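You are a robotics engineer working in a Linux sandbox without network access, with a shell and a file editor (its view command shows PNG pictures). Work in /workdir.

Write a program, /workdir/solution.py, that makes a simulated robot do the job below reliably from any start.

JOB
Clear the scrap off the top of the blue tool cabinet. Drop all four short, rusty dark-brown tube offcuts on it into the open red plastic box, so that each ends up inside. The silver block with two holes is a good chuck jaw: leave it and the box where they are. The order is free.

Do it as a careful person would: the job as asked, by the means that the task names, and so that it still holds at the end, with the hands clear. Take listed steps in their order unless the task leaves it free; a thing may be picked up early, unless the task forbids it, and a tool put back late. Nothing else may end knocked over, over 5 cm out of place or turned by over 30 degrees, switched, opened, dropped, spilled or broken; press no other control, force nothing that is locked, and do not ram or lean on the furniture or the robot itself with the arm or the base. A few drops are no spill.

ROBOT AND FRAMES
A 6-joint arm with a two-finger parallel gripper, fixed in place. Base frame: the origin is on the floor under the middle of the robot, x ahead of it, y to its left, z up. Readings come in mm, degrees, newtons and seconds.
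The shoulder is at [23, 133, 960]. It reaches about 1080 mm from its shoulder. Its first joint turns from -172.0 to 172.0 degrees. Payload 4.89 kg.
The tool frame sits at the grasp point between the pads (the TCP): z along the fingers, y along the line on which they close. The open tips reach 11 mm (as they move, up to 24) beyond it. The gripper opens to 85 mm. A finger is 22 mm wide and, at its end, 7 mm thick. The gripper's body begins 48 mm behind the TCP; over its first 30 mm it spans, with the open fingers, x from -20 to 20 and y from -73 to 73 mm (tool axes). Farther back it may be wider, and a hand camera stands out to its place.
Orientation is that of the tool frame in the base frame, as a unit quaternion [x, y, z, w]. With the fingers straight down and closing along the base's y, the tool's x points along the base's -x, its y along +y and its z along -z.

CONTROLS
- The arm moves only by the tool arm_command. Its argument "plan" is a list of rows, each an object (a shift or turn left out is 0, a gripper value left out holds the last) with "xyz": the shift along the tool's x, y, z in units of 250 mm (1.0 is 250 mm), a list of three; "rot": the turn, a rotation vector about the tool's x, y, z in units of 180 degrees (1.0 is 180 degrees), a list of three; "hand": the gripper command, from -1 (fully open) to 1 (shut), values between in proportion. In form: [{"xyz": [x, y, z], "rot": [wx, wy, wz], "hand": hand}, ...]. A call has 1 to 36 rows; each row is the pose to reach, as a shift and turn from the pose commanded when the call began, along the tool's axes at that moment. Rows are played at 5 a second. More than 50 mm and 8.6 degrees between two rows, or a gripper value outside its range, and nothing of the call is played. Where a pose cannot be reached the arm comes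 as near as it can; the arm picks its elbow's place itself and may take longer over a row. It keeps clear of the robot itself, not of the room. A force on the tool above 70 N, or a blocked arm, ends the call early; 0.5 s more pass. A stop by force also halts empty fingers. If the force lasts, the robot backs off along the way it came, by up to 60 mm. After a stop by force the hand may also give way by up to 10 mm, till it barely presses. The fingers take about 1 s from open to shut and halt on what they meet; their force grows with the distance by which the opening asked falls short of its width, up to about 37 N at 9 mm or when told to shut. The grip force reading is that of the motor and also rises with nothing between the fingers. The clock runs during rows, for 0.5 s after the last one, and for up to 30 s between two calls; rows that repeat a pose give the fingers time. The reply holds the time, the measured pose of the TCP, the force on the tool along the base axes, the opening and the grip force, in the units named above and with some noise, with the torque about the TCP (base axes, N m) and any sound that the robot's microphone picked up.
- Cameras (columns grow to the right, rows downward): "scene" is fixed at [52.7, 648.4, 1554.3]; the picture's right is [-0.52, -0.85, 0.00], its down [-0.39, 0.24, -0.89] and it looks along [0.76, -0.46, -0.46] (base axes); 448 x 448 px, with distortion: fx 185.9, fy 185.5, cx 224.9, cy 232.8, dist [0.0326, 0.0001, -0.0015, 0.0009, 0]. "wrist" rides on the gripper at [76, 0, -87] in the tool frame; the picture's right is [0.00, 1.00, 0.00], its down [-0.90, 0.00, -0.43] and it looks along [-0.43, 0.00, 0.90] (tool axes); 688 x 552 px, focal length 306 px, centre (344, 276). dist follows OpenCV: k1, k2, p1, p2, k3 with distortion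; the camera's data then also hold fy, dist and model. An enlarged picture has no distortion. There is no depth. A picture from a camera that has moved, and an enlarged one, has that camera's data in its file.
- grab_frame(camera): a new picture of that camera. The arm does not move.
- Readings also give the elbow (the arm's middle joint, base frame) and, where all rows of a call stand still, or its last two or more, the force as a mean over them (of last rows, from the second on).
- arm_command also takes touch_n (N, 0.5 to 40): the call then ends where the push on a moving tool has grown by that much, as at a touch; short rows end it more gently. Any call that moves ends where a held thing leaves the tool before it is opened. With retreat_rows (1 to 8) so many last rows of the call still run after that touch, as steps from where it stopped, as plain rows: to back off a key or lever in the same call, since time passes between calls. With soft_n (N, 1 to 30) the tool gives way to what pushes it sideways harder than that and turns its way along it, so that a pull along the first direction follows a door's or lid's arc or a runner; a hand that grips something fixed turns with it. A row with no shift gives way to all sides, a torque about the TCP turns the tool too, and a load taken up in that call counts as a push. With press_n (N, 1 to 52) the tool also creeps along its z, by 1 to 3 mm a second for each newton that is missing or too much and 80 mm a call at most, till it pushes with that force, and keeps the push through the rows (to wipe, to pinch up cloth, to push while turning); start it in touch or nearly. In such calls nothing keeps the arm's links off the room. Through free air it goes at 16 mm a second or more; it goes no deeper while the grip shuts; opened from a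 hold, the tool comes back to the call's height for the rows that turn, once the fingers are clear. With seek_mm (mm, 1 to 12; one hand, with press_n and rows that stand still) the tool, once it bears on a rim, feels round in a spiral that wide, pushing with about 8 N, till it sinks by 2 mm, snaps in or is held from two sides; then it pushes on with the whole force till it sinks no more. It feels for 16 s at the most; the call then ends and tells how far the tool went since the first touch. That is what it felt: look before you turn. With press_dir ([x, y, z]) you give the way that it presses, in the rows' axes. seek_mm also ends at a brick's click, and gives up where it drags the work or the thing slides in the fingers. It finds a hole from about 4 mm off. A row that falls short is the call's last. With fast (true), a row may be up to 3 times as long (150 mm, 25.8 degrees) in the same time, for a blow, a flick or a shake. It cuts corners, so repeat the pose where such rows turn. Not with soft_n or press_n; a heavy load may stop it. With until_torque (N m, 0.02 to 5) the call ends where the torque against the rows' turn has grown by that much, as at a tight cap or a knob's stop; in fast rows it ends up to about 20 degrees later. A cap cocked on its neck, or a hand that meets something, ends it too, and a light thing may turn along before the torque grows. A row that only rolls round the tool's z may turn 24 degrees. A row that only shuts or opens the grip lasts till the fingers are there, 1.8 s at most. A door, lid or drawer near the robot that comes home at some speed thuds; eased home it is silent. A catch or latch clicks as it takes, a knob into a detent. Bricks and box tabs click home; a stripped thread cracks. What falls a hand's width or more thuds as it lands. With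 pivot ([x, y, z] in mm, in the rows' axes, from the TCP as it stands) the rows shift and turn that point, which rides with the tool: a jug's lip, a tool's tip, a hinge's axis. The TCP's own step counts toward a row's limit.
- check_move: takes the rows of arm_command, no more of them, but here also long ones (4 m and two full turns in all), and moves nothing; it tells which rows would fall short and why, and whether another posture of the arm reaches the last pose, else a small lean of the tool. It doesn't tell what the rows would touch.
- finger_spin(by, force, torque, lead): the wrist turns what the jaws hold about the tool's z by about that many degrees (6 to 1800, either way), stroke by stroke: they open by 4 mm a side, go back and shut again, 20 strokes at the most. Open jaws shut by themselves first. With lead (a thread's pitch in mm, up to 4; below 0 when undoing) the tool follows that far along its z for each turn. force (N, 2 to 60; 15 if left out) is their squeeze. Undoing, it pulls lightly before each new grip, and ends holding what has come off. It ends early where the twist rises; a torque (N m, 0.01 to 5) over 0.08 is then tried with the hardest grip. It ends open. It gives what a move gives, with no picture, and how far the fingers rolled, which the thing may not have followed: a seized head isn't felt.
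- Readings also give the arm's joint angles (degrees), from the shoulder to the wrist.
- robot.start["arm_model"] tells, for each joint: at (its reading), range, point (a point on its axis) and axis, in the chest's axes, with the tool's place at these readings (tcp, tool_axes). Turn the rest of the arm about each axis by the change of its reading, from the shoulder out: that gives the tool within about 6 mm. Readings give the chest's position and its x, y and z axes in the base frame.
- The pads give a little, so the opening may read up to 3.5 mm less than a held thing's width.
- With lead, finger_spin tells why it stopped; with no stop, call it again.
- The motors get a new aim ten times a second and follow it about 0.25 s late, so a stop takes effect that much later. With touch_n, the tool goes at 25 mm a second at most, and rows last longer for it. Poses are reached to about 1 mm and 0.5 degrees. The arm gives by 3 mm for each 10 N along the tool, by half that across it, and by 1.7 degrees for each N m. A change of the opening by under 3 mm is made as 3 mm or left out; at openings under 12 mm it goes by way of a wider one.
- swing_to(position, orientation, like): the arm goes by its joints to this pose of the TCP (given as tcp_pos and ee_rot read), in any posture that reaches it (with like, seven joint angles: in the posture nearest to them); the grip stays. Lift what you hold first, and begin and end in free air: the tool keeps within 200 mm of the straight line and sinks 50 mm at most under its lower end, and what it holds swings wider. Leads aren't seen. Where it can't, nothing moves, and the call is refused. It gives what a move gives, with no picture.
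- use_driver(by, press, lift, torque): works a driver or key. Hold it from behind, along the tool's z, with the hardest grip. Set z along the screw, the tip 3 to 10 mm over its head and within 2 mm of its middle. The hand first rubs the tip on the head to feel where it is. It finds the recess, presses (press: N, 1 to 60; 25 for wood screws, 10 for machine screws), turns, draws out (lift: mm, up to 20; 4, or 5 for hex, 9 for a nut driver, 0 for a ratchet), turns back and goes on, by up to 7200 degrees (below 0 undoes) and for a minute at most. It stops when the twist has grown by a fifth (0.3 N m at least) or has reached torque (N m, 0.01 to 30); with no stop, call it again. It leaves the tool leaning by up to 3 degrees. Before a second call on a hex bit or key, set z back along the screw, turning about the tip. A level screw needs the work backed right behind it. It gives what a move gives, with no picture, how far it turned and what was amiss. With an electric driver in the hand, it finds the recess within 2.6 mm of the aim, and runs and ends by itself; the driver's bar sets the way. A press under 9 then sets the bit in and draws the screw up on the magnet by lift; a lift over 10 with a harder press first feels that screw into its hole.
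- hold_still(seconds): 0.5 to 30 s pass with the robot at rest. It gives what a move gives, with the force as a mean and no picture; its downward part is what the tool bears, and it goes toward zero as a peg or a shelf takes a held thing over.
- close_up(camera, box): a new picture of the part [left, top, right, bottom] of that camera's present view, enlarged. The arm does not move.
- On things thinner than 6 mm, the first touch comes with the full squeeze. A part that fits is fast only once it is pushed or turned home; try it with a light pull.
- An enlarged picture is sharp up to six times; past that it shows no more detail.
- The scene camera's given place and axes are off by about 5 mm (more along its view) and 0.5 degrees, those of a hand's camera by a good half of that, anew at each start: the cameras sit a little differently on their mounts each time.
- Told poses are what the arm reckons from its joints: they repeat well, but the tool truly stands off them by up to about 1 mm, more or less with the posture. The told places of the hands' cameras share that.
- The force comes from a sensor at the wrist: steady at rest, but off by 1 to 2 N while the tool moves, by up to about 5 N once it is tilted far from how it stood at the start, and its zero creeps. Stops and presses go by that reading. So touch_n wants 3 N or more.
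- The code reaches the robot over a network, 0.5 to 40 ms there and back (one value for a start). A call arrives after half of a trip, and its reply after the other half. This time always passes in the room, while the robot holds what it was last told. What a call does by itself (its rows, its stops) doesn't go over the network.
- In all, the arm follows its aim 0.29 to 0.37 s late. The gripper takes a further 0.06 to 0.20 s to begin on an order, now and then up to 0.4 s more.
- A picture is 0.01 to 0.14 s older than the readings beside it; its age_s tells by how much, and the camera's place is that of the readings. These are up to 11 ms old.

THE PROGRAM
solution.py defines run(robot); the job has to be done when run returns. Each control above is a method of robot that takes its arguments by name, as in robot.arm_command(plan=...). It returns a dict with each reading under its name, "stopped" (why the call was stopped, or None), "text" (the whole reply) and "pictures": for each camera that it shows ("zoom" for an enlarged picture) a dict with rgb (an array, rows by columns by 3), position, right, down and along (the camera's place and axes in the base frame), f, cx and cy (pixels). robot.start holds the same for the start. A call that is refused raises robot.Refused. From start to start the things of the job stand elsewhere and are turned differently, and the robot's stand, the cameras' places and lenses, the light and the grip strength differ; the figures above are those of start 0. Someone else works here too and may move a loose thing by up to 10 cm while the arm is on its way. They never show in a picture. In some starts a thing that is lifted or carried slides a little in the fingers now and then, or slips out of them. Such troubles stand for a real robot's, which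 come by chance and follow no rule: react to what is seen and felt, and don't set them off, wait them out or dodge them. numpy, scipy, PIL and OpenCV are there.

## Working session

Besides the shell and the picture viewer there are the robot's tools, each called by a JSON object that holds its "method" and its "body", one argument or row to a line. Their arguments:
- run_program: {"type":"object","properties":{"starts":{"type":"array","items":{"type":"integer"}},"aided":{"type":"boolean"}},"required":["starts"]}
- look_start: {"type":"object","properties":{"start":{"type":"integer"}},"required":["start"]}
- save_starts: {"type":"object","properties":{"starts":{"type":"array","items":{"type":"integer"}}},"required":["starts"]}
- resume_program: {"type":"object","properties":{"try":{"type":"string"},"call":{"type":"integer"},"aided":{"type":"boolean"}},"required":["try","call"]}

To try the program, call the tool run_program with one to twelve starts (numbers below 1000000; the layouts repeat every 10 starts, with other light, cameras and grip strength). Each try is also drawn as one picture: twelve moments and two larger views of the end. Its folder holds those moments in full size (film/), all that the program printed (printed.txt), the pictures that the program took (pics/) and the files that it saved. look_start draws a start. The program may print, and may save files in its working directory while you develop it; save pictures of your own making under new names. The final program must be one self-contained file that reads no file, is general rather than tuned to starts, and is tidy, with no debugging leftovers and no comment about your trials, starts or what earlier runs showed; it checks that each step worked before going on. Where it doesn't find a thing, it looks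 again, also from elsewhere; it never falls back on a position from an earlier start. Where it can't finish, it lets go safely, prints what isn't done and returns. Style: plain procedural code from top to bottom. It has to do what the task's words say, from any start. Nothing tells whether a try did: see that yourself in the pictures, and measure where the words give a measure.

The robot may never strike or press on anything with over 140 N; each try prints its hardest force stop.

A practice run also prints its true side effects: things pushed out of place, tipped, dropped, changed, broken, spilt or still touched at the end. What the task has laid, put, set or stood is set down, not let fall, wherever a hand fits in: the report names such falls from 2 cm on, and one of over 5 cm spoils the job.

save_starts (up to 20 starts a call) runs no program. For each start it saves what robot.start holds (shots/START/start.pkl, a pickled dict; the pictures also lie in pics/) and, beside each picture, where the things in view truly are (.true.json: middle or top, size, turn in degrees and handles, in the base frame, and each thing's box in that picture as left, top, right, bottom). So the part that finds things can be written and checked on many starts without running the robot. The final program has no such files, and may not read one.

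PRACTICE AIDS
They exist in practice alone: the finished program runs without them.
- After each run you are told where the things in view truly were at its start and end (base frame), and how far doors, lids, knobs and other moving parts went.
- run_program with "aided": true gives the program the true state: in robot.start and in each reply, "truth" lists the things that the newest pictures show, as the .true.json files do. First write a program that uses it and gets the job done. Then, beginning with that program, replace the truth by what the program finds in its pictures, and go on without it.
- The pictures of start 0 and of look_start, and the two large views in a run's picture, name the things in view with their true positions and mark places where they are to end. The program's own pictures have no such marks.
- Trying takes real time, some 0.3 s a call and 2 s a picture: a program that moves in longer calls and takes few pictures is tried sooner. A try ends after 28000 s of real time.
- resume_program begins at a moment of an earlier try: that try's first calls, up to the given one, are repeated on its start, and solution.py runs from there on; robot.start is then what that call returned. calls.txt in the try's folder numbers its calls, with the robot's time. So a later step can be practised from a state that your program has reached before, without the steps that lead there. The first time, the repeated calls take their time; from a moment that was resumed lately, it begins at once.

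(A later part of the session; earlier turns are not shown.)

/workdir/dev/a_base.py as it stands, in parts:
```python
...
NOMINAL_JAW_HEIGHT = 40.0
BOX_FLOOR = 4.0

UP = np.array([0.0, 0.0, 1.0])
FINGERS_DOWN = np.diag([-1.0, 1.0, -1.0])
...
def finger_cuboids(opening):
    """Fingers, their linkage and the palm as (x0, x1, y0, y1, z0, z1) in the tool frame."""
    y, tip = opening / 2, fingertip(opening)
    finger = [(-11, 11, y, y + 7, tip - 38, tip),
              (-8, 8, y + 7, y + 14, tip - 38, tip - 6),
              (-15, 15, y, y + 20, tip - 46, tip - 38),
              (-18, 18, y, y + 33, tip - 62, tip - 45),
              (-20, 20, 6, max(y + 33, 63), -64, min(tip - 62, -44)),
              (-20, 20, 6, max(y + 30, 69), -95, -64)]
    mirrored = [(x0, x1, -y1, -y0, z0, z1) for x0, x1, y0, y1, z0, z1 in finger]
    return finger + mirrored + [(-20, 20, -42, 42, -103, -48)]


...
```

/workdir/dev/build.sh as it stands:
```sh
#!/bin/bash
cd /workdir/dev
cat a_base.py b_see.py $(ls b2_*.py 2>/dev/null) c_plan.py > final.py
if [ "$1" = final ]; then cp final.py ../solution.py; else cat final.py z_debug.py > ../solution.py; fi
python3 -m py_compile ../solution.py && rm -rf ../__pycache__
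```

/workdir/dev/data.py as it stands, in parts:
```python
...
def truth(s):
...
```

```bash
cd /workdir/dev; cat c_plan.py; cat z_debug.py; cat t6.py; cat data.py
```

```text
# ---------------------------------------------------------------- keeping clear

def wall_distance(cabinet, points):
    """Distance from the wall, which rises just behind the cabinet's far edge."""
    sides = turn("z", cabinet["yaw"])[:2, :2]
    k = np.abs(sides[0]).argmax()
    return cabinet["half"][k] + 8 - (points[:, :2] - cabinet["centre"]) @ (sides[:, k] * np.sign(sides[0, k]))


def room_distance(job, points, tubes):
    """Distance of each point from the wall, the walls of the box, the jaw and the given offcuts."""
    box, jaw = job["box"], job["jaw"]
    distances = [wall_distance(job["cabinet"], points),
                 combine(np.abs(footprint_distance(box, points) + 3) - 3, points[:, 2] - box["top"] - 3)]
    if jaw is not None:
        distances.append(combine(footprint_distance(jaw, points), points[:, 2] - jaw["top"]))
    return np.min(distances + [tube_distance(tube, points) for tube in tubes], 0)


def clearance(job, poses, shape, tubes, enough=LEAST_GAP):
    """The least gap that the arm and the shape (points in the tool frame) keep in these poses."""
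    stances = [posture(job["arm"], pose) for pose in poses]
    if not all(within_reach(stance) for stance in stances):
        return -np.inf
    gap = np.inf
    for (position, axes), stance in zip(poses, stances):
        gap = min(gap, room_distance(job, position + shape @ axes.T, tubes).min(),
                  (room_distance(job, stance["balls"], tubes) - stance["radii"]).min() - 5)
        if gap < enough:
            break
    return gap


def poses_along(job, waypoints, step_mm=20.0):
    poses = [waypoints[0]]
    for waypoint in waypoints[1:]:
        poses += poses_between(job["arm"], poses[-1], waypoint, step_mm, 10.0)
    return poses


def all_tubes(job):
    return job["on_top"] + job["in_box"]


def route(job, start, goal, shape):
    """Waypoints through free air: straight if that is clear, else turning nearer to the robot."""
    options = [[goal]]
    for back in (60, 130, 220):
        middle = (start[0] + goal[0]) / 2
        middle[:2] -= back * unit(middle[:2] - job["arm"]["base"][:2])
        middle[2] = max(start[0][2], goal[0][2], job["box"]["top"] + 110)
        halfway = poses_along(job, [start, goal])
        options += [[(middle, halfway[len(halfway) // 2][1]), goal], [(middle, start[1]), (middle, goal[1]), goal]]
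    best, best_gap = None, 0.0
    for waypoints in options:
        gap = clearance(job, poses_along(job, [start] + waypoints, 30.0)[1:], shape, all_tubes(job), best_gap)
        if gap > best_gap:
            best, best_gap = waypoints, gap
        if gap > GOOD_GAP:
            break
    return best


def travel(job, goal, opening):
    shape = hand_points(opening)
    waypoints = route(job, present_pose(job), goal, shape)
    return waypoints is not None and move(job, waypoints, opening)


# ---------------------------------------------------------------- surveying

def camera_pose(job, eye, yaw, pitch):
    axes = turn("y", -pitch) @ turn("z", yaw) @ FINGERS_DOWN
    return eye - axes @ job["camera"]["offset"], axes


def survey_spots(job):
    """Places where an offcut could be, and how much each matters."""
    top = job["cabinet"]["top"]
    mat = block_grid(job["cabinet"], top + 25, 25, 15)
    mat = mat[footprint_distance(job["box"], mat) > 14]
    floor = block_grid(job["box"], top + 25, 40, 20)
    return np.vstack([mat, floor]), np.concatenate([np.ones(len(mat)), np.full(len(floor), float(job["lifted"] > 0))])


def well_seen(job, view, spots):
    """How well a view shows each spot, from 0 to 1: steeply from above is best."""
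    sight = view["position"] - spots
    steep = sight[:, 2] / np.linalg.norm(sight, axis=1)
    return in_sight(job, view, spots) * in_sight(job, view, spots + 50 * UP) * np.clip((steep - 0.65) / 0.25, 0, 1)


def next_view(job, views, yaws):
    """Go to the viewpoint that shows most of what the views so far show least, and look."""
    camera, top = job["camera"], job["cabinet"]["top"]
    spots, worth = survey_spots(job)
    for view in views:
        worth = worth * (1 - 0.8 * well_seen(job, view, spots))
    options = []
    for eye, yaw, pitch in itertools.product(block_grid(job["cabinet"], top + 430, 70, 10), yaws, (0, 12, 24, 36)):
        pose = camera_pose(job, eye, yaw, pitch)
        if within_reach(posture(job["arm"], pose)) and all(np.linalg.norm(eye - view["position"]) > 80 for view in views):
            view = dict(camera, position=eye, axes=pose[1] @ camera["axes"])
            effort = np.linalg.norm(pose[0] - present_pose(job)[0]) / 3000 + pitch / 300
            options.append((worth @ well_seen(job, view, spots) * (1 - effort), pose))
    for _, pose in sorted(options, key=lambda option: -option[0])[:40]:
        if clearance(job, [pose], hand_points(FULL_OPENING), [], 40) >= 40 and travel(job, pose, FULL_OPENING):
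            return [look(job)]
    return []


def first_survey(job):
    """Find the cabinet and the box, and calibrate the hand camera. Returns the views, or None."""
    position, axes = present_pose(job)
    picture = job["reading"]["pictures"]["wrist"]
    job["camera"] = {"offset": axes.T @ (picture["position"] - position)}
    for y, pitch in ((-130, 9), (100, 9), (-300, 9), (-130, 22), (-130, 0)):
        move(job, [camera_pose(job, np.array([460.0, y, NOMINAL_TOP + 520]), 0, pitch)], FULL_OPENING)
        views = [look(job)]
        job["box"] = guess_box(views[0])
        job["cabinet"] = job["box"] and fit_cabinet(job["box"], views)
        if job["cabinet"]:
            break
    else:
        return None
    job["camera"].update(axes=present_pose(job)[1].T @ views[0]["axes"], f=views[0]["f"], centre=views[0]["centre"],
                         free=~grow(~views[0]["free"], 12))
    pads = sight_pads(job, views[0])
    for yaw in (80, -80):
        views += next_view(job, views, [yaw])
    job["mount"] = calibrate(pads, [ring for view in views for ring in find_rings(job, view)])
    views = [remount(view, job["mount"]) for view in views]
    job["cabinet"] = fit_cabinet(job["box"], views)
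    job["box"] = fit_box(job, job["box"], views, True)
    return views


def take_stock(job, views):
    """Update the box, the jaw and the offcuts from the views of one survey."""
    if not box_agrees(job, views[-1]):
        job["box"] = fit_box(job, job["box"], views[-1:], False)
    job["box"] = fit_box(job, job["box"], [view for view in views if box_agrees(job, view)] or views[-1:], False)
    for view in views:
        job["jaw"] = find_jaw(job, view) or job["jaw"]
        if "rings" not in view:
            view["rings"] = find_rings(job, view)
    tubes = [standing_tube(job, group) for group in group_rings([ring for view in views for ring in view["rings"]])]
    job["on_top"] = [tube for tube in tubes if footprint_distance(job["box"], tube["centre"]) > 0]
    job["in_box"] = [tube for tube in tubes if footprint_distance(job["box"], tube["centre"]) <= 0]


def survey(job, views):
    """Look from more and more places until all offcuts and the jaw are accounted for."""
    for _ in range(7):
        if len(views) >= 2:
            take_stock(job, views)
            if len(all_tubes(job)) >= OFFCUTS and job["jaw"]:
                return
        views = views + next_view(job, views, (0, 45, -45, 90, -90))
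    take_stock(job, views)


# ---------------------------------------------------------------- picking up

def grip_options(job, tube):
    """Ways to grip an offcut, as (cost, pose, opening)."""
    options = []
    floor = job["cabinet"]["top"]
    ahead = heading(tube["centre"] - job["arm"]["base"])
    for yaw, tilt in itertools.product(range(-150, 151, 15), range(-48, 49, 8)):
        axes = turn("z", ahead + yaw) @ turn("y", -tilt) @ FINGERS_DOWN
        for (depth, shallow), (opening, narrow) in itertools.product(((30, 0), (19, 1.5), (8, 4)), ((58, 0), (46, 1))):
            position = tube_top(tube) - UP * min(depth, tube["length"] - 31)
            options.append((abs(tilt) / 10 + abs(yaw) / 90 + shallow + narrow, (position, axes), opening))
    return options


def plan_pick(job, tube, to_beat):
    """The best grip with its way out: (score, opening, [grip, just above, carrying height]), or None."""
    floor, rim = job["cabinet"]["top"], job["box"]["top"]
    others = [other for other in all_tubes(job) if other is not tube]
    hands, shut = {}, hand_points(2 * TUBE_RADIUS)
    best = None
    for cost, (position, axes), opening in sorted(grip_options(job, tube), key=lambda option: option[0]):
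        needed = max(LEAST_GAP, to_beat + cost)
        if needed >= GOOD_GAP:
            break
        if opening not in hands:
            hands[opening] = hand_points(opening)
        if clearance(job, [(position, axes)], hands[opening], others + [tube], needed) < needed:
            continue
        loaded = np.vstack([shut, (tube_points(tube) - position) @ axes])
        rise = tube_points(tube)[:, 2].max() + 34 - position[2]
        inward = np.append(unit(job["cabinet"]["centre"] - position[:2]), 0)
        homeward = np.append(unit(job["arm"]["base"][:2] - position[:2]), 0)
        backward = axes[:, 2] / axes[2, 2]
        for first, second in ((UP, UP + 0.2 * inward), (UP, UP), (UP, backward), (UP, UP + 0.6 * homeward), (backward, backward)):
            above = position + rise * first
            way = [(p, axes) for p in (position, above, above + (rim + 40 - floor - rise) * second)]
            poses = poses_along(job, way)
            gap = min(GOOD_GAP, clearance(job, poses, hands[opening], others + [tube], needed))
            if gap > needed:
                gap = min(gap, clearance(job, poses, loaded, others, needed))
            if gap > needed:
                needed, to_beat = gap + 0.5, gap - cost + 0.2
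                best = {"score": gap - cost, "gap": gap, "tube": tube, "opening": opening, "way": way}
            if needed >= GOOD_GAP:
                break
    return best


def choose_pick(job):
    """The plan for the offcut that is easiest to get at."""
    best = None
    for tube in job["on_top"]:
        best = plan_pick(job, tube, best["score"] + 0.5 if best else -np.inf) or best
    return best


def recheck(job, plan, close):
    """Look again on the way in and correct the aim. False if things are no longer as planned."""
    view, tube = look(job), plan["tube"]
    jaw = find_jaw(job, view)
    if not box_agrees(job, view) or jaw and job["jaw"] and np.linalg.norm(jaw["centre"] - job["jaw"]["centre"]) > 10:
        return False
    seen = None
    for ring in find_rings(job, view):
        nearest = min(all_tubes(job), key=lambda known: np.linalg.norm(tube_top(known) - ring["point"]))
        if np.linalg.norm((tube_top(nearest) - ring["point"]) * [1, 1, 0.6]) > 12:
            if footprint_distance(job["box"], ring["point"]) > 0:
                return False
        elif nearest is tube:
            seen = standing_tube(job, [ring] if close else tube["rings"] + [ring])
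    if seen is None:
        return not close and not in_sight(job, view, tube_top(tube) + 20 * circle(UP, 8)).all()
    shift = (seen["centre"] - tube["centre"]) * [1, 1, 0]
    plan["way"] = [(position + shift, axes) for position, axes in plan["way"]]
    tube.update(centre=tube["centre"] + shift, rings=seen["rings"])
    return True


def pick(job, plan):
    """Grip the offcut and lift it to carrying height. Returns it in the tool frame, or None."""
    if not travel(job, plan["way"][2], plan["opening"]) or not recheck(job, plan, False):
        return None
    ready = move(job, plan["way"][1:2], touch=True) and recheck(job, plan, True)
    if ready and move(job, [plan["way"][1], plan["way"][0]], touch=True):
        set_grip(job, 0)
        if holds_something(job):
            position, axes = present_pose(job)
            tube = plan["tube"]
            job["on_top"] = [other for other in job["on_top"] if other is not tube]
            job["lifted"] += 1
            if move(job, plan["way"][1:], step_mm=25) and holds_something(job):
                return make_tube(axes.T @ (tube["centre"] - position), axes.T @ tube["axis"], tube["length"])
        set_grip(job, plan["opening"])
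    height = present_pose(job)[0][2]
    move(job, [pose for pose in plan["way"][1:] if pose[0][2] > height] or plan["way"][2:], step_mm=25)
    return None


# ---------------------------------------------------------------- putting into the box

def plan_drop(job, held):
    """Where to let go: waypoints to above a free spot of the box, and the pose on its floor."""
    start = present_pose(job)
    floor, rim = job["cabinet"]["top"] + BOX_FLOOR, job["box"]["top"]
    load = tube_points(held)
    shape = np.vstack([hand_points(48), load])
    options = []
    for spin, lean in itertools.product(range(-180, 180, 30), (0, -15, 15, -30, 30)):
        axes = turn("z", spin) @ start[1] @ turn("y", lean)
        hang = -(load @ axes[2]).min()
        for spot in block_grid(job["box"], floor + hang, 25, 55):
            cost = abs(spin) / 30 + abs(lean) / 2 + np.linalg.norm((spot - start[0])[:2]) / 60
            options.append((cost, spot, axes))
    best, score = None, -np.inf
    for cost, spot, axes in sorted(options, key=lambda option: option[0]):
        needed = max(LEAST_GAP, score + cost + 0.5)
        if needed >= 30:
            break
        low, high = (spot, axes), (spot + UP * (rim + 40 - floor), axes)
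        if not within_reach(posture(job["arm"], high)):
            continue
        gap = min(30, clearance(job, poses_along(job, [low, high], 35), shape, job["in_box"], needed))
        waypoints = gap > needed and route(job, start, high, shape)
        if waypoints:
            best, score = (waypoints, low), gap - cost
    return best


def deliver(job, held):
    """Carry the offcut over the box, lower it till it touches the floor, let go and withdraw."""
    for _ in range(4):
        drop = plan_drop(job, held)
        if drop is None:
            break
        waypoints, (spot, axes) = drop
        if not move(job, waypoints, step_mm=35) and not holds_something(job):
            return
        view = look(job)
        if not box_agrees(job, view):
            job["box"] = fit_box(job, job["box"], [view], False)
            continue
        move(job, [(spot - 10 * UP, axes)], touch=True)
        blocked = holds_something(job) and present_pose(job)[0][2] > spot[2] + 35
        if not blocked:
            set_grip(job, 48)
        move(job, waypoints[-1:], step_mm=30)
        if not blocked:
            return
        job["in_box"].append(make_tube(spot, UP, TUBE_LENGTHS[1]))


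# ---------------------------------------------------------------- the job

def run(robot):
    job = {"robot": robot, "reading": robot.start, "arm": arm_geometry(robot.start), "mount": np.zeros(6),
           "cabinet": None, "box": None, "jaw": None, "on_top": [], "in_box": [], "lifted": 0}
    views = first_survey(job)
    if views is None:
        print("Not done: the cabinet with the red box was not found; no offcut was moved.")
        return
    survey(job, views)
    for _ in range(MOST_ATTEMPTS):
        plan = choose_pick(job)
        if plan is None:
            break
        held = pick(job, plan)
        if held:
            deliver(job, held)
        survey(job, [])
    if job["on_top"] or len(job["in_box"]) < OFFCUTS:
        print(f"Not done: {len(job['in_box'])} of {OFFCUTS} offcuts seen in the box, {len(job['on_top'])} on the cabinet.")
    else:
        print(f"Done: all {OFFCUTS} offcuts are in the box.")


import pickle as _pickle, time as _time, traceback as _tb
np.set_printoptions(precision=1, suppress=True, linewidth=220)
_run = run
_log, _snaps = [], []
class _Proxy:
    def __init__(self, robot):
        self._r = robot; self.start = robot.start; self.Refused = robot.Refused
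    def __getattr__(self, name):
        def call(**kw):
            r = getattr(self._r, name)(**kw)
            _log.append((name, kw, r))
            if name == "arm_command":
                print(f"  #{len(_log)} t={r['time']} rows={len(kw['plan'])} {'touch' if 'touch_n' in kw else ''} tcp={r['tcp_pos']} w={r['grip_width']} g={r['grasp_force']} f={r['force']}", r["stopped"] or "", r.get("sound", ""))
            else:
                print(f"  #{len(_log)} {name}")
            return r
        return call
def _fmt(t): return f"{'S' if stands(t) else 'L'}{t['centre']}L{t['length']:.0f}" + ("" if stands(t) else f"@{heading(t['axis']):.0f}")
def _wrap(name, show):
    f = globals()[name]
    def g(*a, **k):
        t = _time.process_time(); r = f(*a, **k)
        print(name, f"({_time.process_time()-t:.1f}s)", show(r, *a)); return r
    globals()[name] = g
def _stock(r, job, *a):
    _snaps.append((len(_log), {k: _strip(v) for k, v in job.items() if k not in ("robot", "reading")}))
    return f"top {' '.join(map(_fmt, job['on_top']))} | in {' '.join(map(_fmt, job['in_box']))} | box {block_values(job['box'])} jaw {job['jaw'] and job['jaw']['centre']}"
def _strip(v):
    if isinstance(v, list): return [_strip(x) for x in v]
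    if isinstance(v, dict): return {k: _strip(x) for k, x in v.items() if k not in ("rings", "view", "views")}
    return v
_wrap("first_survey", lambda r, job: f"mount {job['mount']} cab {job['cabinet'] and block_values(job['cabinet'])}")
_wrap("take_stock", _stock)
_wrap("choose_pick", lambda p, job: p and f"{_fmt(p['tube'])} score {p['score']:.1f} gap {p['gap']:.1f} open {p['opening']} z {p['way'][0][1][:,2].round(2).tolist()} yaw {heading(p['way'][0][1][:,1])-90:.0f} {p['way'][0][0]} {p['way'][2][0]}")
_wrap("recheck", lambda r, job, p, *a: f"{r} {_fmt(p['tube'])}")
_wrap("plan_drop", lambda r, *a: r and f"{len(r[0])} {r[1][0]} z {r[1][1][:,2].round(2).tolist()}")
def run(robot):
    try:
        _run(_Proxy(robot))
    finally:
        _pickle.dump((robot.start, _log, _snaps), open("log.pkl", "wb"))
exec(open('final.py').read())
from data import *
import time
np.set_printoptions(precision=1,suppress=True,linewidth=200)
class Fake:
    def grab_frame(self,camera): return {'pictures':{'wrist':self.pic}}
for s in range(10):
    st=pickle.load(open(f'../shots/{s}/start.pkl','rb'))
    job={'robot':Fake(),'mount':np.zeros(6),'reading':st,'arm':arm_geometry(st),'jaw':None}; job['robot'].pic=st['pictures']['wrist']
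    pads=sight_pads(job,look(job))
    o=pickle.load(open(f'../runs/004_start{s}/out.pkl','rb'))
    tubes,box=truth(s); views=[]
    for r,c in o:
        job['reading']=r; job['robot'].pic=c; views.append(look(job))
    if s==0: print(job['arm'],r['joint angles'],{k:v for k,v in posture(job['arm'],present_pose(job)).items() if k in('pan','roll','spare')},r['elbow'],posture(job['arm'],present_pose(job))['balls'][26])
    job['box']=guess_box(views[0]); b1=block_values(job['box'])
    job['cabinet']=fit_cabinet(job['box'],views[:1]); c1=block_values(job['cabinet'])
    job['mount']=calibrate(pads,[g for v in views for g in find_rings(job,v)])
    views=[remount(v,job['mount']) for v in views]
    job['cabinet']=fit_cabinet(job['box'],views)
    job['box']=fit_box(job,job['box'],views,True)
    take_stock(job,views)
    print(s,'cab',c1,block_values(job['cabinet']),'box',b1,block_values(job['box']),'true',box['centre'][:2])
    while job['on_top']:
        t=time.time(); p=choose_pick(job)
        if not p: print('   NO PLAN',[t['centre'] for t in job['on_top']]); break
        T=tube_top(p['tube'])
        print(f"    {time.time()-t:.1f}s",T,min((T-q for q in tubes),key=np.linalg.norm),f"score {p['score']:.1f} gap {p['gap']:.1f} open {p['opening']}",p['way'][0][1][:,2].round(2).tolist(),round(heading(p['way'][0][1][:,1])-90),'depth',round(T[2]-p['way'][0][0][2]))
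        job['on_top']=[t for t in job['on_top'] if t is not p['tube']]
import pickle, json, numpy as np
def truth(s):
    seen={}
    for k in (s%10,s%10+10):
      for c in ['scene','wrist']:
        for t in json.load(open(f'/workdir/shots/{k}/pics/000_{c}.true.json'))['things']:
            seen[tuple(t['centre'])]=t
    tubes=[np.array(t['centre'][:2]+[t['foot_top_z'][1]]) for t in seen.values() if 'offcut' in t['name']]
    box=[t for t in seen.values() if 'box' in t['name']][0]
    return tubes,box
```

```bash
cd /workdir; ls; ls runs; ls runs/005_start19; cd dev; python3 - <<'E'
from data import *
for s in range(10):
    tubes,box=truth(s)
    print(s,[t.tolist() for t in tubes],box['centre'],box.get('turn_deg',box.get('turn')),box['size'] if 'size' in box else '')
print(box)
E
```

```text
dev
hull.py
kin.py
m1.py
mont.py
pics
runs
shots
solution.py
start0
002_start2
003_start3
004_start0
004_start1
004_start2
004_start3
004_start4
004_start5
004_start6
004_start7
004_start8
004_start9
005_start11
005_start12
005_start13
005_start19
005_start8
calls.txt
film
film.png
pics
printed.txt
solution.py
views.pkl
0 [[743.0, 9.0, 1010.0], [576.0, 48.0, 1018.0], [657.0, 165.0, 1050.0], [611.0, 167.0, 1034.0]] [760.0, -246.0, 1045.0] None [300.0, 400.0, 170.0]
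1 [[864.0, 208.0, 1010.0], [563.0, 45.0, 1018.0], [939.0, 205.0, 1050.0], [569.0, 128.0, 1034.0]] [814.0, -230.0, 1045.0] None [300.0, 400.0, 170.0]
2 [[750.0, 137.0, 1010.0], [597.0, 88.0, 1018.0], [834.0, -46.0, 1050.0], [577.0, 159.0, 1034.0]] [625.0, -280.0, 1045.0] None [300.0, 400.0, 170.0]
3 [[719.0, 156.0, 1010.0], [579.0, 103.0, 1018.0], [959.0, 27.0, 1050.0], [634.0, 65.0, 1034.0]] [760.0, -241.0, 1045.0] None [300.0, 400.0, 170.0]
4 [[753.0, -43.0, 1010.0], [553.0, -51.0, 1018.0], [811.0, -11.0, 1050.0], [509.0, 18.0, 1034.0]] [632.0, -282.0, 1045.0] None [300.0, 400.0, 170.0]
5 [[797.0, 187.0, 1010.0], [544.0, 163.0, 1018.0], [717.0, 143.0, 1050.0], [621.0, 50.0, 1034.0]] [747.0, -230.0, 1045.0] None [300.0, 400.0, 170.0]
6 [[797.0, 150.0, 1010.0], [546.0, -105.0, 1018.0], [690.0, -4.0, 1050.0], [526.0, -17.0, 1034.0]] [753.0, -241.0, 1045.0] None [300.0, 400.0, 170.0]
7 [[714.0, -19.0, 1010.0], [563.0, -283.0, 1018.0], [801.0, -66.0, 1050.0], [589.0, 8.0, 1034.0]] [826.0, -330.0, 1045.0] None [300.0, 400.0, 170.0]
8 [[780.0, -88.0, 1010.0], [625.0, 74.0, 1018.0], [891.0, -27.0, 1050.0], [626.0, -2.0, 1034.0]] [705.0, -293.0, 1045.0] None [300.0, 400.0, 170.0]
9 [[885.0, -228.0, 1010.0], [707.0, 6.0, 1018.0], [664.0, 129.0, 1050.0], [549.0, 141.0, 1034.0]] [650.0, -256.0, 1045.0] None [300.0, 400.0, 170.0]
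{'name': 'scrap box', 'centre': [650.0, -256.0, 1045.0], 'size': [300.0, 400.0, 170.0], 'yaw': -177.0, 'tilt': 0, 'foot_top_z': [960.0, 1130.0], 'box': [0, 268, 187, 493]}
```

{"method": "look_start", "body": {
  "start": 9
}}

```text
time: 0.0
tcp_pos: [375.2, -98.9, 1320.8]
ee_rot: [0.0, 1.0, 0.0, 0.0]
force: [0.0, 0.0, 0.0]
ft_torque: [0.0, 0.0, 0.0]
grip_width: 85.1
grasp_force: 0.0
joint angles: [-41.3, -18.5, 0.0, 77.9, 59.3, 90.0, -41.3]
elbow: [-37.0, 95.0, 1363.0]
chest position: [-0.0, -0.1, 960.1]
chest axes: [[1.0, 0.0, 0.0], [0.0, 1.0, 0.0], [0.0, 0.0, 1.0]]
pictures: runs/006_start9/pics/000_scene.png, runs/006_start9/pics/000_wrist.png
```

View /workdir/runs/006_start9/pics/000_scene.png

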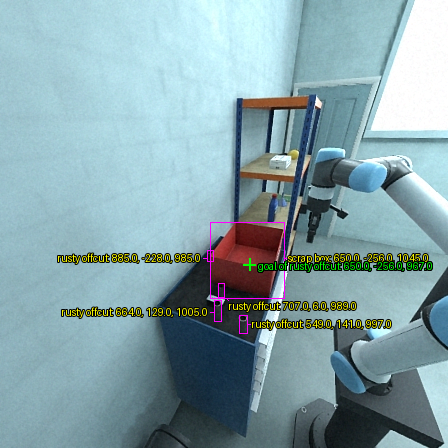

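View /workdir/runs/005_start19/film.png

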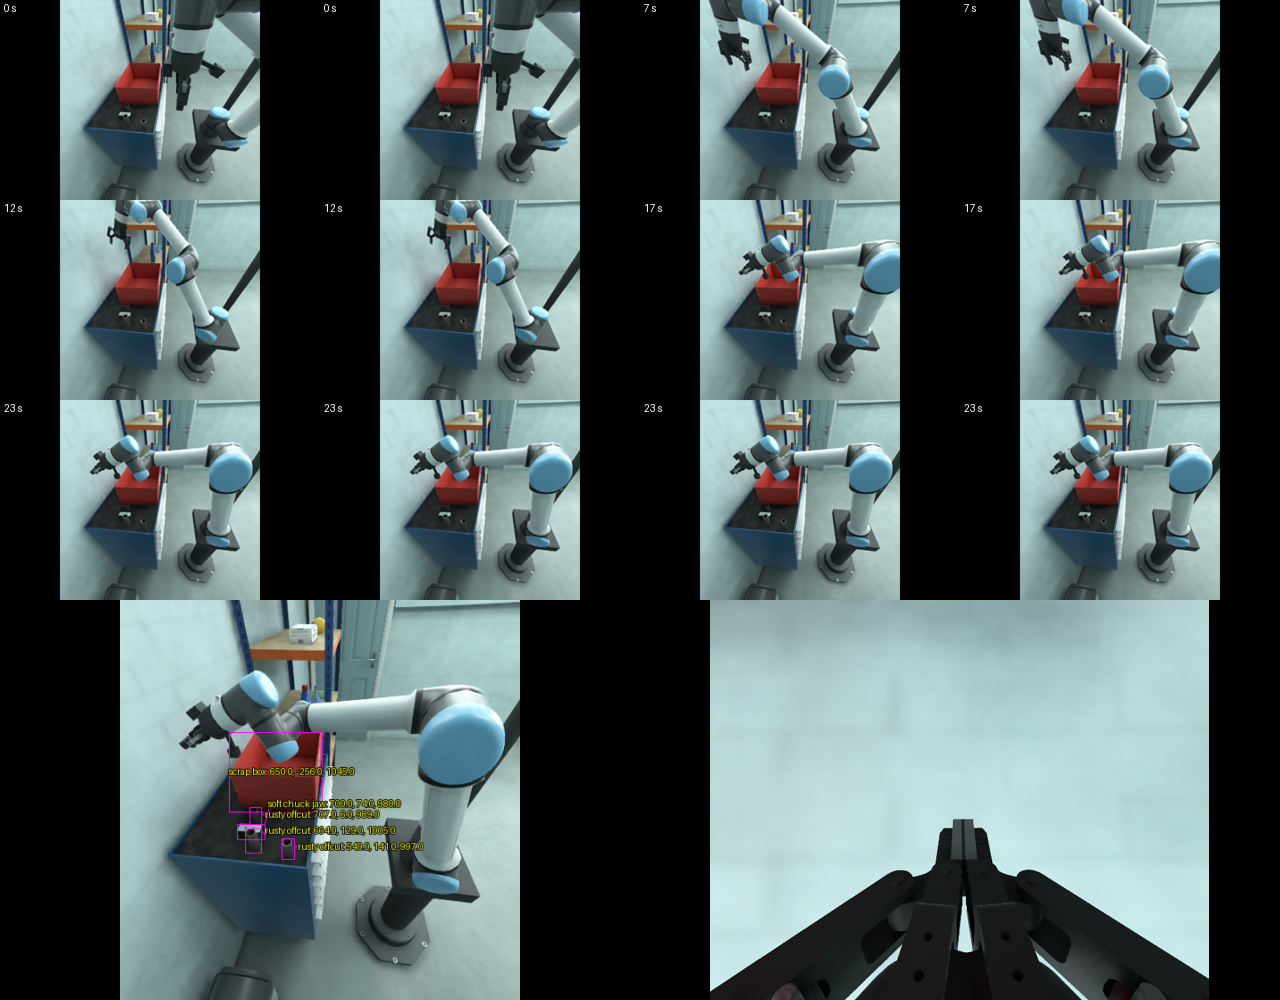

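```bash
cd /workdir/dev; python3 - <<'E'
import re
s=open('a_base.py').read()
old=s[s.index("    finger = [(-11, 11"):s.index("    mirrored =")]
new='''    finger = [(-11, 11, y, y + 7, tip - 38, tip),
              (-8, 8, y + 7, y + 14, tip - 38, tip - 6),
              (-14, 14, y, y + 20, tip - 46, tip - 38),
              (-14, 14, y, y + 33, tip - 62, tip - 45),
              (-20, 20, 6, max(y + 8, 40), -95, tip - 45),
              (-14, 14, 6, max(y + 33, 60), -64, min(tip - 62, -44)),
              (-14, 14, 6, 61.5 + 0.14 * opening, -95, -64)]
'''
s=s.replace(old,new)
s=s.replace("BOX_FLOOR = 4.0\n","BOX_FLOOR = 4.0\nWALL_BEHIND_MAT = 18.0\n")
open('a_base.py','w').write(s)
s=open('c_plan.py').read()
s=s.replace('cabinet["half"][k] + 8 -','cabinet["half"][k] + WALL_BEHIND_MAT -')
open('c_plan.py','w').write(s)
E
./build.sh; cat ../hull.py | head -60
```

```text
import pickle, numpy as np, cv2
from scipy.spatial.transform import Rotation as Rot
out=pickle.load(open('runs/003_start3/out.pkl','rb'))
def proj(c,P):
    d=P-c['position']; z=d@c['along']
    return np.stack([c['cx']+c['f']*(d@c['right'])/z, c['cy']+c['f']*(d@c['down'])/z],-1)
ims=[]
for i in [0,1,2,3,5,4]:
    r,z=out[i]; c=z['pictures']['zoom']
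    p=np.array(r['tcp_pos']); R=Rot.from_quat(r['ee_rot']).as_matrix()
    ax=0 if i<2 else 1
    S=2.0
    a=np.arange(-150,150,1/S); b=np.arange(-320,40,1/S)
    A,B=np.meshgrid(a,b)
    P=p+A[...,None]*R[:,ax]+B[...,None]*R[:,2]
    uv=proj(c,P).astype(np.float32)
    im=cv2.remap(c['rgb'],uv[...,0],uv[...,1],cv2.INTER_CUBIC)
    im=(255*(im/255.)**0.6).astype(np.uint8)
    for x in range(-140,150,20):
        cv2.line(im,(int((x+150)*S),0),(int((x+150)*S),720),(255,255,0) if x else (255,0,0),1); cv2.putText(im,str(x),(int((x+150)*S)-12,715),0,0.35,(255,0,0))
    for y in range(-300,40,20):
        cv2.line(im,(0,int((y+320)*S)),(600,int((y+320)*S)),(255,255,0) if y else (255,0,0),1); cv2.putText(im,str(y),(0,int((y+320)*S)),0,0.35,(255,0,0))
    ims.append(im)
cv2.imwrite('pics/hand.png',np.vstack([np.hstack(ims[:3]),np.hstack(ims[3:])])[:,:,::-1])
cv2.imwrite('pics/hand2.png',np.vstack([np.hstack([(255*(out[i][1]['pictures']['zoom']['rgb']/255.)**0.6).astype(np.uint8) for i in row]) for row in [(0,2,3),(6,7,8)]])[:,:,::-1])
```

{"method": "run_program", "body": {
  "starts": [0,2,5]
}}

```text
start 0: the program ran to its end; ended at 217 s after 79 calls; force stops 0; side effects: none; picture: runs/007_start0/film.png
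truly, at the start (base frame, mm): rusty offcut middle [743.0, 9.0, 985.0], turned 22.0 degrees; scrap box middle [760.0, -246.0, 1045.0], turned 0.0 degrees; rusty offcut middle [576.0, 48.0, 989.0], turned -63.0 degrees; rusty offcut middle [657.0, 165.0, 1005.0], turned -90.0 degrees; rusty offcut middle [611.0, 167.0, 997.0], turned -4.0 degrees
truly, at the end (base frame, mm): rusty offcut middle [717.0, -361.0, 989.0], turned 4.0 degrees; scrap box middle [760.0, -246.0, 1045.0], turned 0.0 degrees; rusty offcut middle [772.0, -154.0, 993.0], turned -60.0 degrees; rusty offcut middle [717.0, -204.0, 1009.0], turned -26.0 degrees; rusty offcut middle [717.0, -284.0, 1001.0], turned 58.0 degrees; soft chuck jaw middle [750.0, 74.0, 980.0], turned 0.0 degrees
truly, parts that move: top tool cabinet drawer slides from 0 (shut) to 375 (open) mm: 0 at the start, 0 to 0 on the way, 0 at the end; second tool cabinet drawer slides from 0 (shut) to 375 (open) mm: 0 at the start, 0 to 0 on the way, 0 at the end; third tool cabinet drawer slides from 0 (shut) to 375 (open) mm: 0 at the start, 0 to 0 on the way, 0 at the end; fourth tool cabinet drawer slides from 0 (shut) to 375 (open) mm: 0 at the start, 0 to 0 on the way, 0 at the end
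#55 t=154.1 rows=6  tcp=[742.8, 9.2, 1206.6] w=58.4 g=0.0 f=[0.8, 0.2, -0.5]  
  #56 grab_frame
recheck (0.4s) True S[743.1   9.3 985.6]L46
  #57 t=161.9 rows=6 touch tcp=[743.9, 9.4, 1042.8] w=58.4 g=0.1 f=[0.9, -0.3, 0.2]  
  #58 grab_frame
recheck (0.1s) False S[743.1   9.3 985.6]L46
  #59 t=164.2 rows=8  tcp=[743.1, 8.8, 1205.9] w=58.4 g=0.0 f=[0.3, -0.3, -0.6]  
  #60 t=167.1 rows=9  tcp=[709.0, -44.1, 1305.8] w=85.2 g=0.0 f=[-0.7, -0.3, -0.1]  
  #61 grab_frame
  #62 t=171.1 rows=14  tcp=[717.9, 21.7, 1305.5] w=85.2 g=0.0 f=[1.2, 0.4, -0.7]  
  #63 grab_frame
take_stock (0.6s) top S[668.5  23.3 985.7]L46 | in S[ 717.6 -205.8 1007.2]L89 S[ 717.2 -287.3  998.6]L72 S[ 772.4 -154.9  992. ]L59 | box [ 756.3 -244.3   89.9  198.1  146.8 1134.9] jaw [750.   74.3]
choose_pick (0.3s) S[668.5  23.3 985.7]L46 score 9.8 gap 10.5 open 58 z [0.0, 0.0, -1.0] yaw -58 [668.5  23.3 993.6] [ 683.5   -5.6 1205.9]
  #64 t=173.9 rows=6  tcp=[683.2, -5.2, 1206.8] w=58.4 g=0.0 f=[-0.3, 0.0, -0.4]  
  #65 grab_frame
recheck (0.4s) True S[668.4  23.2 985.7]L46
  #66 t=181.8 rows=6 touch tcp=[668.2, 23.1, 1043.1] w=58.4 g=0.1 f=[0.4, -0.1, 0.4]  
  #67 grab_frame
recheck (0.5s) True S[668.3  23.6 985.7]L46
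  #68 t=185.3 rows=4 touch tcp=[668.3, 24.4, 993.9] w=58.4 g=0.1 f=[0.2, -0.4, -0.1]  
  #69 t=187.2 rows=3  tcp=[667.8, 23.8, 993.9] w=30.0 g=36.5 f=[-0.4, -0.4, 0.4]  
  #70 t=189.8 rows=10  tcp=[684.3, -4.9, 1205.7] w=30.0 g=36.7 f=[0.0, -0.3, -0.4]  
plan_drop (4.2s) 1 [ 716.8 -361.4  998.1] z [-0.0, -0.0, -1.0]
  #71 t=197.1 rows=12  tcp=[716.0, -361.3, 1204.9] w=29.6 g=36.9 f=[0.3, 0.0, -0.6]  
  #72 grab_frame
  #73 t=206.4 rows=7 touch tcp=[716.9, -360.9, 1000.8] w=29.6 g=36.6 f=[0.6, -0.1, 0.9] stopped in row 6: the force on the tool changed by as much as was asked; the commanded pose now lies on the row's line, as far along as the tool got 
  #74 t=208.0 rows=3  tcp=[716.9, -360.9, 1000.8] w=47.6 g=0.0 f=[0.1, 0.2, 0.2]  
  #75 t=210.3 rows=8  tcp=[716.9, -362.0, 1206.5] w=47.6 g=0.1 f=[-0.9, 0.8, -0.3]  
  #76 t=213.3 rows=10  tcp=[710.3, -44.0, 1307.5] w=85.2 g=0.2 f=[-1.2, -0.5, -0.7]  
  #77 grab_frame
  #78 t=217.1 rows=13  tcp=[718.0, 21.3, 1306.5] w=85.2 g=0.1 f=[-0.6, -0.6, -0.1]  
  #79 grab_frame
take_stock (0.7s) top  | in S[ 717.2 -287.9  998.1]L71 S[ 717.7 -205.8 1007. ]L89 S[ 716.4 -363.5  987.2]L49 S[ 772.7 -155.4  991.5]L58 | box [ 756.3 -244.1   89.9  198.1  146.8 1134.9] jaw [750.1  74.2]
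choose_pick (0.0s) None
Done: all 4 offcuts are in the box.

start 2: the program ran to its end; ended at 79 s after 36 calls; force stops 0; side effects: none; picture: runs/007_start2/film.png
truly, at the start (base frame, mm): rusty offcut middle [750.0, 137.0, 985.0], turned 172.0 degrees; scrap box middle [625.0, -280.0, 1045.0], turned 0.0 degrees; rusty offcut middle [597.0, 88.0, 989.0], turned 22.0 degrees; rusty offcut middle [834.0, -46.0, 1005.0], turned -90.0 degrees; rusty offcut middle [577.0, 159.0, 997.0], turned 73.0 degrees
truly, at the end (base frame, mm): rusty offcut middle [750.0, 137.0, 985.0], turned 172.0 degrees; scrap box middle [625.0, -280.0, 1045.0], turned 0.0 degrees; rusty offcut middle [597.0, 88.0, 989.0], turned 22.0 degrees; rusty offcut middle [834.0, -46.0, 1005.0], turned -90.0 degrees; rusty offcut middle [577.0, 159.0, 997.0], turned 73.0 degrees
truly, parts that move: top tool cabinet drawer slides from 0 (shut) to 375 (open) mm: 0 at the start, 0 to 0 on the way, 0 at the end
g=0.1 f=[1.6, 1.0, -1.1]  
  #14 grab_frame
take_stock (0.8s) top S[ 826.6  -46.9 1042.8]L36 | in  | box [ 624.6 -282.6    0.   150.7  203.2 1129.3] jaw [613.8  11.9]
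  #15 t=35.4 rows=26  tcp=[530.9, -12.3, 1366.8] w=85.1 g=0.1 f=[0.6, -0.6, -0.5]  
  #16 grab_frame
take_stock (0.8s) top S[ 831.   -44.9 1040.5]L31 | in  | box [ 624.6 -267.1   -0.   150.7  203.2 1129.3] jaw [603.4  42.5]
  #17 t=38.6 rows=7  tcp=[586.0, -131.5, 1367.3] w=85.1 g=0.1 f=[-0.1, 0.3, -0.2]  
  #18 grab_frame
take_stock (0.9s) top S[ 831.   -44.9 1040.5]L31 | in  | box [ 624.8 -283.1    0.1  150.7  203.2 1129.3] jaw [603.4  22.6]
  #19 t=42.0 rows=8  tcp=[630.1, 60.0, 1370.5] w=85.1 g=0.1 f=[0.8, 0.3, -0.4]  
  #20 grab_frame
take_stock (0.9s) top S[ 831.   -44.9 1040.5]L31 | in  | box [ 624.5 -282.7    0.1  150.7  203.2 1129.3] jaw [614.9  52.6]
choose_pick (0.3s) S[ 831.   -44.9 1040.5]L31 score 8.9 gap 10.5 open 58 z [0.28, -0.02, -0.96] yaw -3 [ 831.   -44.9 1055.8] [ 811.9  -55.9 1200.3]
  #21 t=46.5 rows=13  tcp=[811.9, -56.2, 1200.0] w=58.2 g=0.0 f=[1.5, 1.2, 0.5]  
  #22 grab_frame
recheck (0.1s) False S[ 831.   -44.9 1040.5]L31
  #23 t=50.2 rows=13  tcp=[610.5, -11.2, 1367.9] w=85.1 g=0.1 f=[0.6, 0.6, -0.3]  
  #24 grab_frame
  #25 t=55.2 rows=20  tcp=[682.8, -94.2, 1381.3] w=85.1 g=0.1 f=[0.9, 0.8, 0.3]  
  #26 grab_frame
take_stock (0.6s) top  | in  | box [ 624.8 -283.4    0.2  150.7  203.2 1129.3] jaw [613.4  12.5]
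  #27 t=58.6 rows=8  tcp=[608.9, -219.5, 1368.5] w=85.1 g=0.1 f=[-0.2, 0.7, -0.2]  
  #28 grab_frame
take_stock (0.5s) top  | in  | box [ 625.4 -283.1    0.2  150.7  203.2 1129.3] jaw [602.7   3.6]
  #29 t=62.9 rows=14  tcp=[727.3, -285.2, 1376.4] w=85.1 g=0.1 f=[1.8, 1.2, -0.8]  
  #30 grab_frame
take_stock (0.5s) top  | in  | box [ 625.  -283.1    0.1  150.7  203.2 1129.3] jaw [602.7   3.6]
  #31 t=69.6 rows=26  tcp=[709.9, 60.2, 1370.1] w=85.1 g=0.0 f=[1.5, 0.3, -0.3]  
  #32 grab_frame
take_stock (0.6s) top  | in  | box [ 624.3 -258.9    0.1  150.7  203.2 1129.3] jaw [626.2  52.6]
  #33 t=74.0 rows=14  tcp=[608.1, -77.9, 1368.4] w=85.1 g=0.1 f=[0.3, -0.2, -0.1]  
  #34 grab_frame
take_stock (0.7s) top  | in  | box [ 625.2 -283.2    0.1  150.7  203.2 1129.3] jaw [602.7  22.8]
  #35 t=78.6 rows=14  tcp=[532.9, -284.6, 1369.2] w=85.1 g=0.1 f=[0.1, 0.2, -0.1]  
  #36 grab_frame
take_stock (0.7s) top  | in  | box [ 624.8 -283.     0.   150.7  203.2 1129.3] jaw [602.7  22.8]
choose_pick (0.0s) None
Not done: 0 of 4 offcuts seen in the box, 0 on the cabinet.

start 5: the program ran to its end; ended at 221 s after 82 calls; force stops 0; side effects: none; picture: runs/007_start5/film.png
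truly, at the start (base frame, mm): rusty offcut middle [797.0, 187.0, 985.0], turned -66.0 degrees; scrap box middle [747.0, -230.0, 1045.0], turned 0.0 degrees; rusty offcut middle [544.0, 163.0, 989.0], turned -117.0 degrees; rusty offcut middle [717.0, 143.0, 1005.0], turned -119.0 degrees; rusty offcut middle [621.0, 50.0, 997.0], turned 3.0 degrees
truly, at the end (base frame, mm): rusty offcut middle [825.0, -135.0, 989.0], turned -66.0 degrees; scrap box middle [747.0, -230.0, 1045.0], turned 0.0 degrees; rusty offcut middle [758.0, -216.0, 993.0], turned -116.0 degrees; rusty offcut middle [705.0, -267.0, 1009.0], turned -57.0 degrees; rusty offcut middle [733.0, -138.0, 1001.0], turned 7.0 degrees; soft chuck jaw middle [737.0, 90.0, 980.0], turned 0.0 degrees; top tool cabinet drawer middle [611.0, -100.0, 872.0], slid to 0.0 (shut 0.0, open 375.0)
truly, parts that move: top tool cabinet drawer slides from 0 (shut) to 375 (open) mm: 0 at the start, 0 to 0 on the way, 0 at the end; second tool cabinet drawer slides from 0 (shut) to 375 (open) mm: 0 at the start, 0 to 0 on the way, 0 at the end; third tool cabinet drawer slides from 0 (shut) to 375 (open) mm: 0 at the start, 0 to 0 on the way, 0 at the end; fourth tool cabinet drawer slides from 0 (shut) to 375 (open) mm: 0 at the start, 0 to 0 on the way, 0 at the end
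cp=[703.8, -268.0, 1047.9] w=29.6 g=34.7 f=[1.2, 0.7, 2.4] stopped in row 7: the force on the tool changed by as much as was asked; the commanded pose now lies on the row's line, as far along as the tool got 
  #61 t=167.0 rows=3  tcp=[703.8, -268.0, 1047.9] w=47.5 g=0.1 f=[0.8, 0.5, 0.8]  
  #62 t=169.3 rows=8  tcp=[704.3, -268.0, 1257.2] w=47.5 g=0.0 f=[0.7, 0.0, 0.2]  
  #63 t=172.7 rows=11  tcp=[660.4, -66.9, 1305.1] w=85.1 g=0.1 f=[0.7, -0.2, 0.6]  
  #64 grab_frame
  #65 t=176.7 rows=14  tcp=[667.6, 71.3, 1304.7] w=85.1 g=0.1 f=[0.0, 0.2, 0.5]  
  #66 grab_frame
take_stock (0.5s) top S[796.  184.9 987.1]L52 | in S[ 703.  -266.2 1009.8]L97 S[ 732.5 -139.  1000.7]L79 S[ 755.1 -214.9  994.6]L67 | box [ 743.4 -229.5   89.7  197.2  146.6 1134.9] jaw [736.   88.5]
choose_pick (0.5s) S[796.  184.9 987.1]L52 score 9.0 gap 13.0 open 58 z [0.0, 0.0, -1.0] yaw 14 [ 796.   184.9 1005.2] [ 786.2  152.  1219. ]
  #67 t=181.5 rows=15  tcp=[785.6, 152.9, 1219.1] w=58.5 g=0.0 f=[0.3, 0.0, 0.6]  
  #68 grab_frame
recheck (0.3s) True S[796.2 185.3 987.1]L52
  #69 t=189.7 rows=6 touch tcp=[796.9, 185.0, 1047.7] w=58.5 g=0.1 f=[0.9, 1.1, 0.5]  
  #70 grab_frame
recheck (0.5s) True S[795.5 185.7 987.1]L52
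  #71 t=193.0 rows=4 touch tcp=[795.5, 186.3, 1005.1] w=58.5 g=0.0 f=[0.7, 0.4, 1.4]  
  #72 t=195.1 rows=3  tcp=[795.5, 186.3, 1005.1] w=29.6 g=35.2 f=[0.4, 0.0, 1.8]  
  #73 t=198.0 rows=11  tcp=[785.9, 153.4, 1219.1] w=29.6 g=34.6 f=[1.0, 0.3, 0.4]  
plan_drop (1.7s) 1 [ 809.3 -139.3 1011.5] z [0.25, 0.06, -0.97]
  #74 t=202.5 rows=10  tcp=[809.4, -139.6, 1221.2] w=29.6 g=34.6 f=[-0.9, 0.3, 0.3]  
  #75 grab_frame
  #76 t=212.0 rows=7 touch tcp=[809.6, -138.9, 1010.8] w=29.6 g=35.0 f=[-0.5, -0.2, 0.7] stopped in row 7: the force on the tool changed by as much as was asked; the commanded pose now lies on the row's line, as far along as the tool got 
  #77 t=213.9 rows=3  tcp=[809.6, -138.9, 1010.8] w=47.9 g=0.0 f=[-0.6, -0.2, 0.2]  
  #78 t=216.4 rows=9  tcp=[809.7, -138.8, 1221.3] w=47.9 g=0.1 f=[-0.6, 0.2, 0.5]  
  #79 t=219.1 rows=7  tcp=[660.8, 5.6, 1305.5] w=84.7 g=0.0 f=[0.6, -0.4, 0.2]  
  #80 grab_frame
  #81 t=221.4 rows=5  tcp=[660.2, -138.0, 1303.2] w=84.7 g=0.1 f=[0.4, 0.9, 0.8]  
  #82 grab_frame
take_stock (0.6s) top  | in S[ 703.6 -267.5 1008.2]L94 S[ 732.3 -138.8 1000.6]L79 S[ 756.1 -215.8  993.1]L64 S[ 822.5 -135.3  989.8]L57 | box [ 743.2 -229.1   89.8  197.2  146.6 1134.9] jaw [736.9  89. ]
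choose_pick (0.0s) None
Done: all 4 offcuts are in the box.
```

```bash
cd /workdir; head -20 runs/007_start2/printed.txt | cut -c1-250; ls runs/007_start2/pics | head -30; cat mont.py
```

```text
  #1 t=3.4 rows=14  tcp=[548.6, -130.3, 1406.7] w=85.1 g=0.0 f=[0.8, -0.1, 0.1]  
  #2 grab_frame
  #3 t=6.9 rows=12  tcp=[678.6, 31.0, 1303.5] w=85.1 g=0.1 f=[0.3, -0.2, 0.4]  
  #4 grab_frame
  #5 t=12.3 rows=23  tcp=[784.3, -262.1, 1315.9] w=85.1 g=0.0 f=[1.2, 1.9, -0.3]  
  #6 grab_frame
first_survey (1.6s) mount [ 0.1 -1.7 -5.4 -0.  -0.2 -0. ] cab [ 651.8 -148.2   90.1  294.   209.3 1024.8]
take_stock (0.8s) top S[ 826.6  -46.9 1042.8]L36 | in  | box [ 625.1 -278.2    0.2  150.7  203.2 1129.3] jaw [622.9  25.3]
  #7 t=16.8 rows=8  tcp=[709.2, -11.1, 1370.7] w=85.1 g=0.1 f=[0.7, 0.3, -0.3]  
  #8 grab_frame
take_stock (0.6s) top S[ 826.6  -46.9 1042.8]L36 | in  | box [ 625.1 -267.2    0.1  150.7  203.2 1129.3] jaw [625.8  41.8]
  #9 t=22.4 rows=20  tcp=[683.1, -95.1, 1380.9] w=85.1 g=0.2 f=[0.8, 0.9, -0.4]  
  #10 grab_frame
take_stock (0.6s) top S[ 826.6  -46.9 1042.8]L36 | in  | box [ 625.  -283.     0.2  150.7  203.2 1129.3] jaw [613.8  11.9]
  #11 t=25.7 rows=8  tcp=[532.3, -284.9, 1369.7] w=85.1 g=0.1 f=[0.5, 0.5, -0.5]  
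  #12 grab_frame
take_stock (0.6s) top S[ 826.6  -46.9 1042.8]L36 | in  | box [ 624.8 -282.6    0.1  150.7  203.2 1129.3] jaw [613.8  11.9]
  #13 t=28.5 rows=6  tcp=[727.8, -283.9, 1374.9] w=85.1 g=0.1 f=[1.6, 1.0, -1.1]  
  #14 grab_frame
take_stock (0.8s) top S[ 826.6  -46.9 1042.8]L36 | in  | box [ 624.6 -282.6    0.   150.7  203.2 1129.3] jaw [613.8  11.9]
000_scene.json
000_scene.png
000_wrist.json
000_wrist.png
002_wrist.json
002_wrist.png
005_wrist.json
005_wrist.png
008_wrist.json
008_wrist.png
010_wrist.json
010_wrist.png
013_wrist.json
013_wrist.png
015_wrist.json
015_wrist.png
018_wrist.json
018_wrist.png
021_wrist.json
021_wrist.png
023_wrist.json
023_wrist.png
026_wrist.json
026_wrist.png
028_wrist.json
028_wrist.png
031_wrist.json
031_wrist.png
034_wrist.json
034_wrist.png
import pickle,numpy as np,cv2
for g,ss in enumerate([(0,1,3,4),(5,7,8,9)]):
    rows=[]
    for s in ss:
        o=pickle.load(open(f'runs/004_start{s}/out.pkl','rb'))
        rows.append(np.hstack([cv2.resize(c['rgb'],(516,414),interpolation=cv2.INTER_AREA) for r,c in o]))
    cv2.imwrite(f'pics/sv{g}.png',np.vstack(rows)[:,:,::-1])
```

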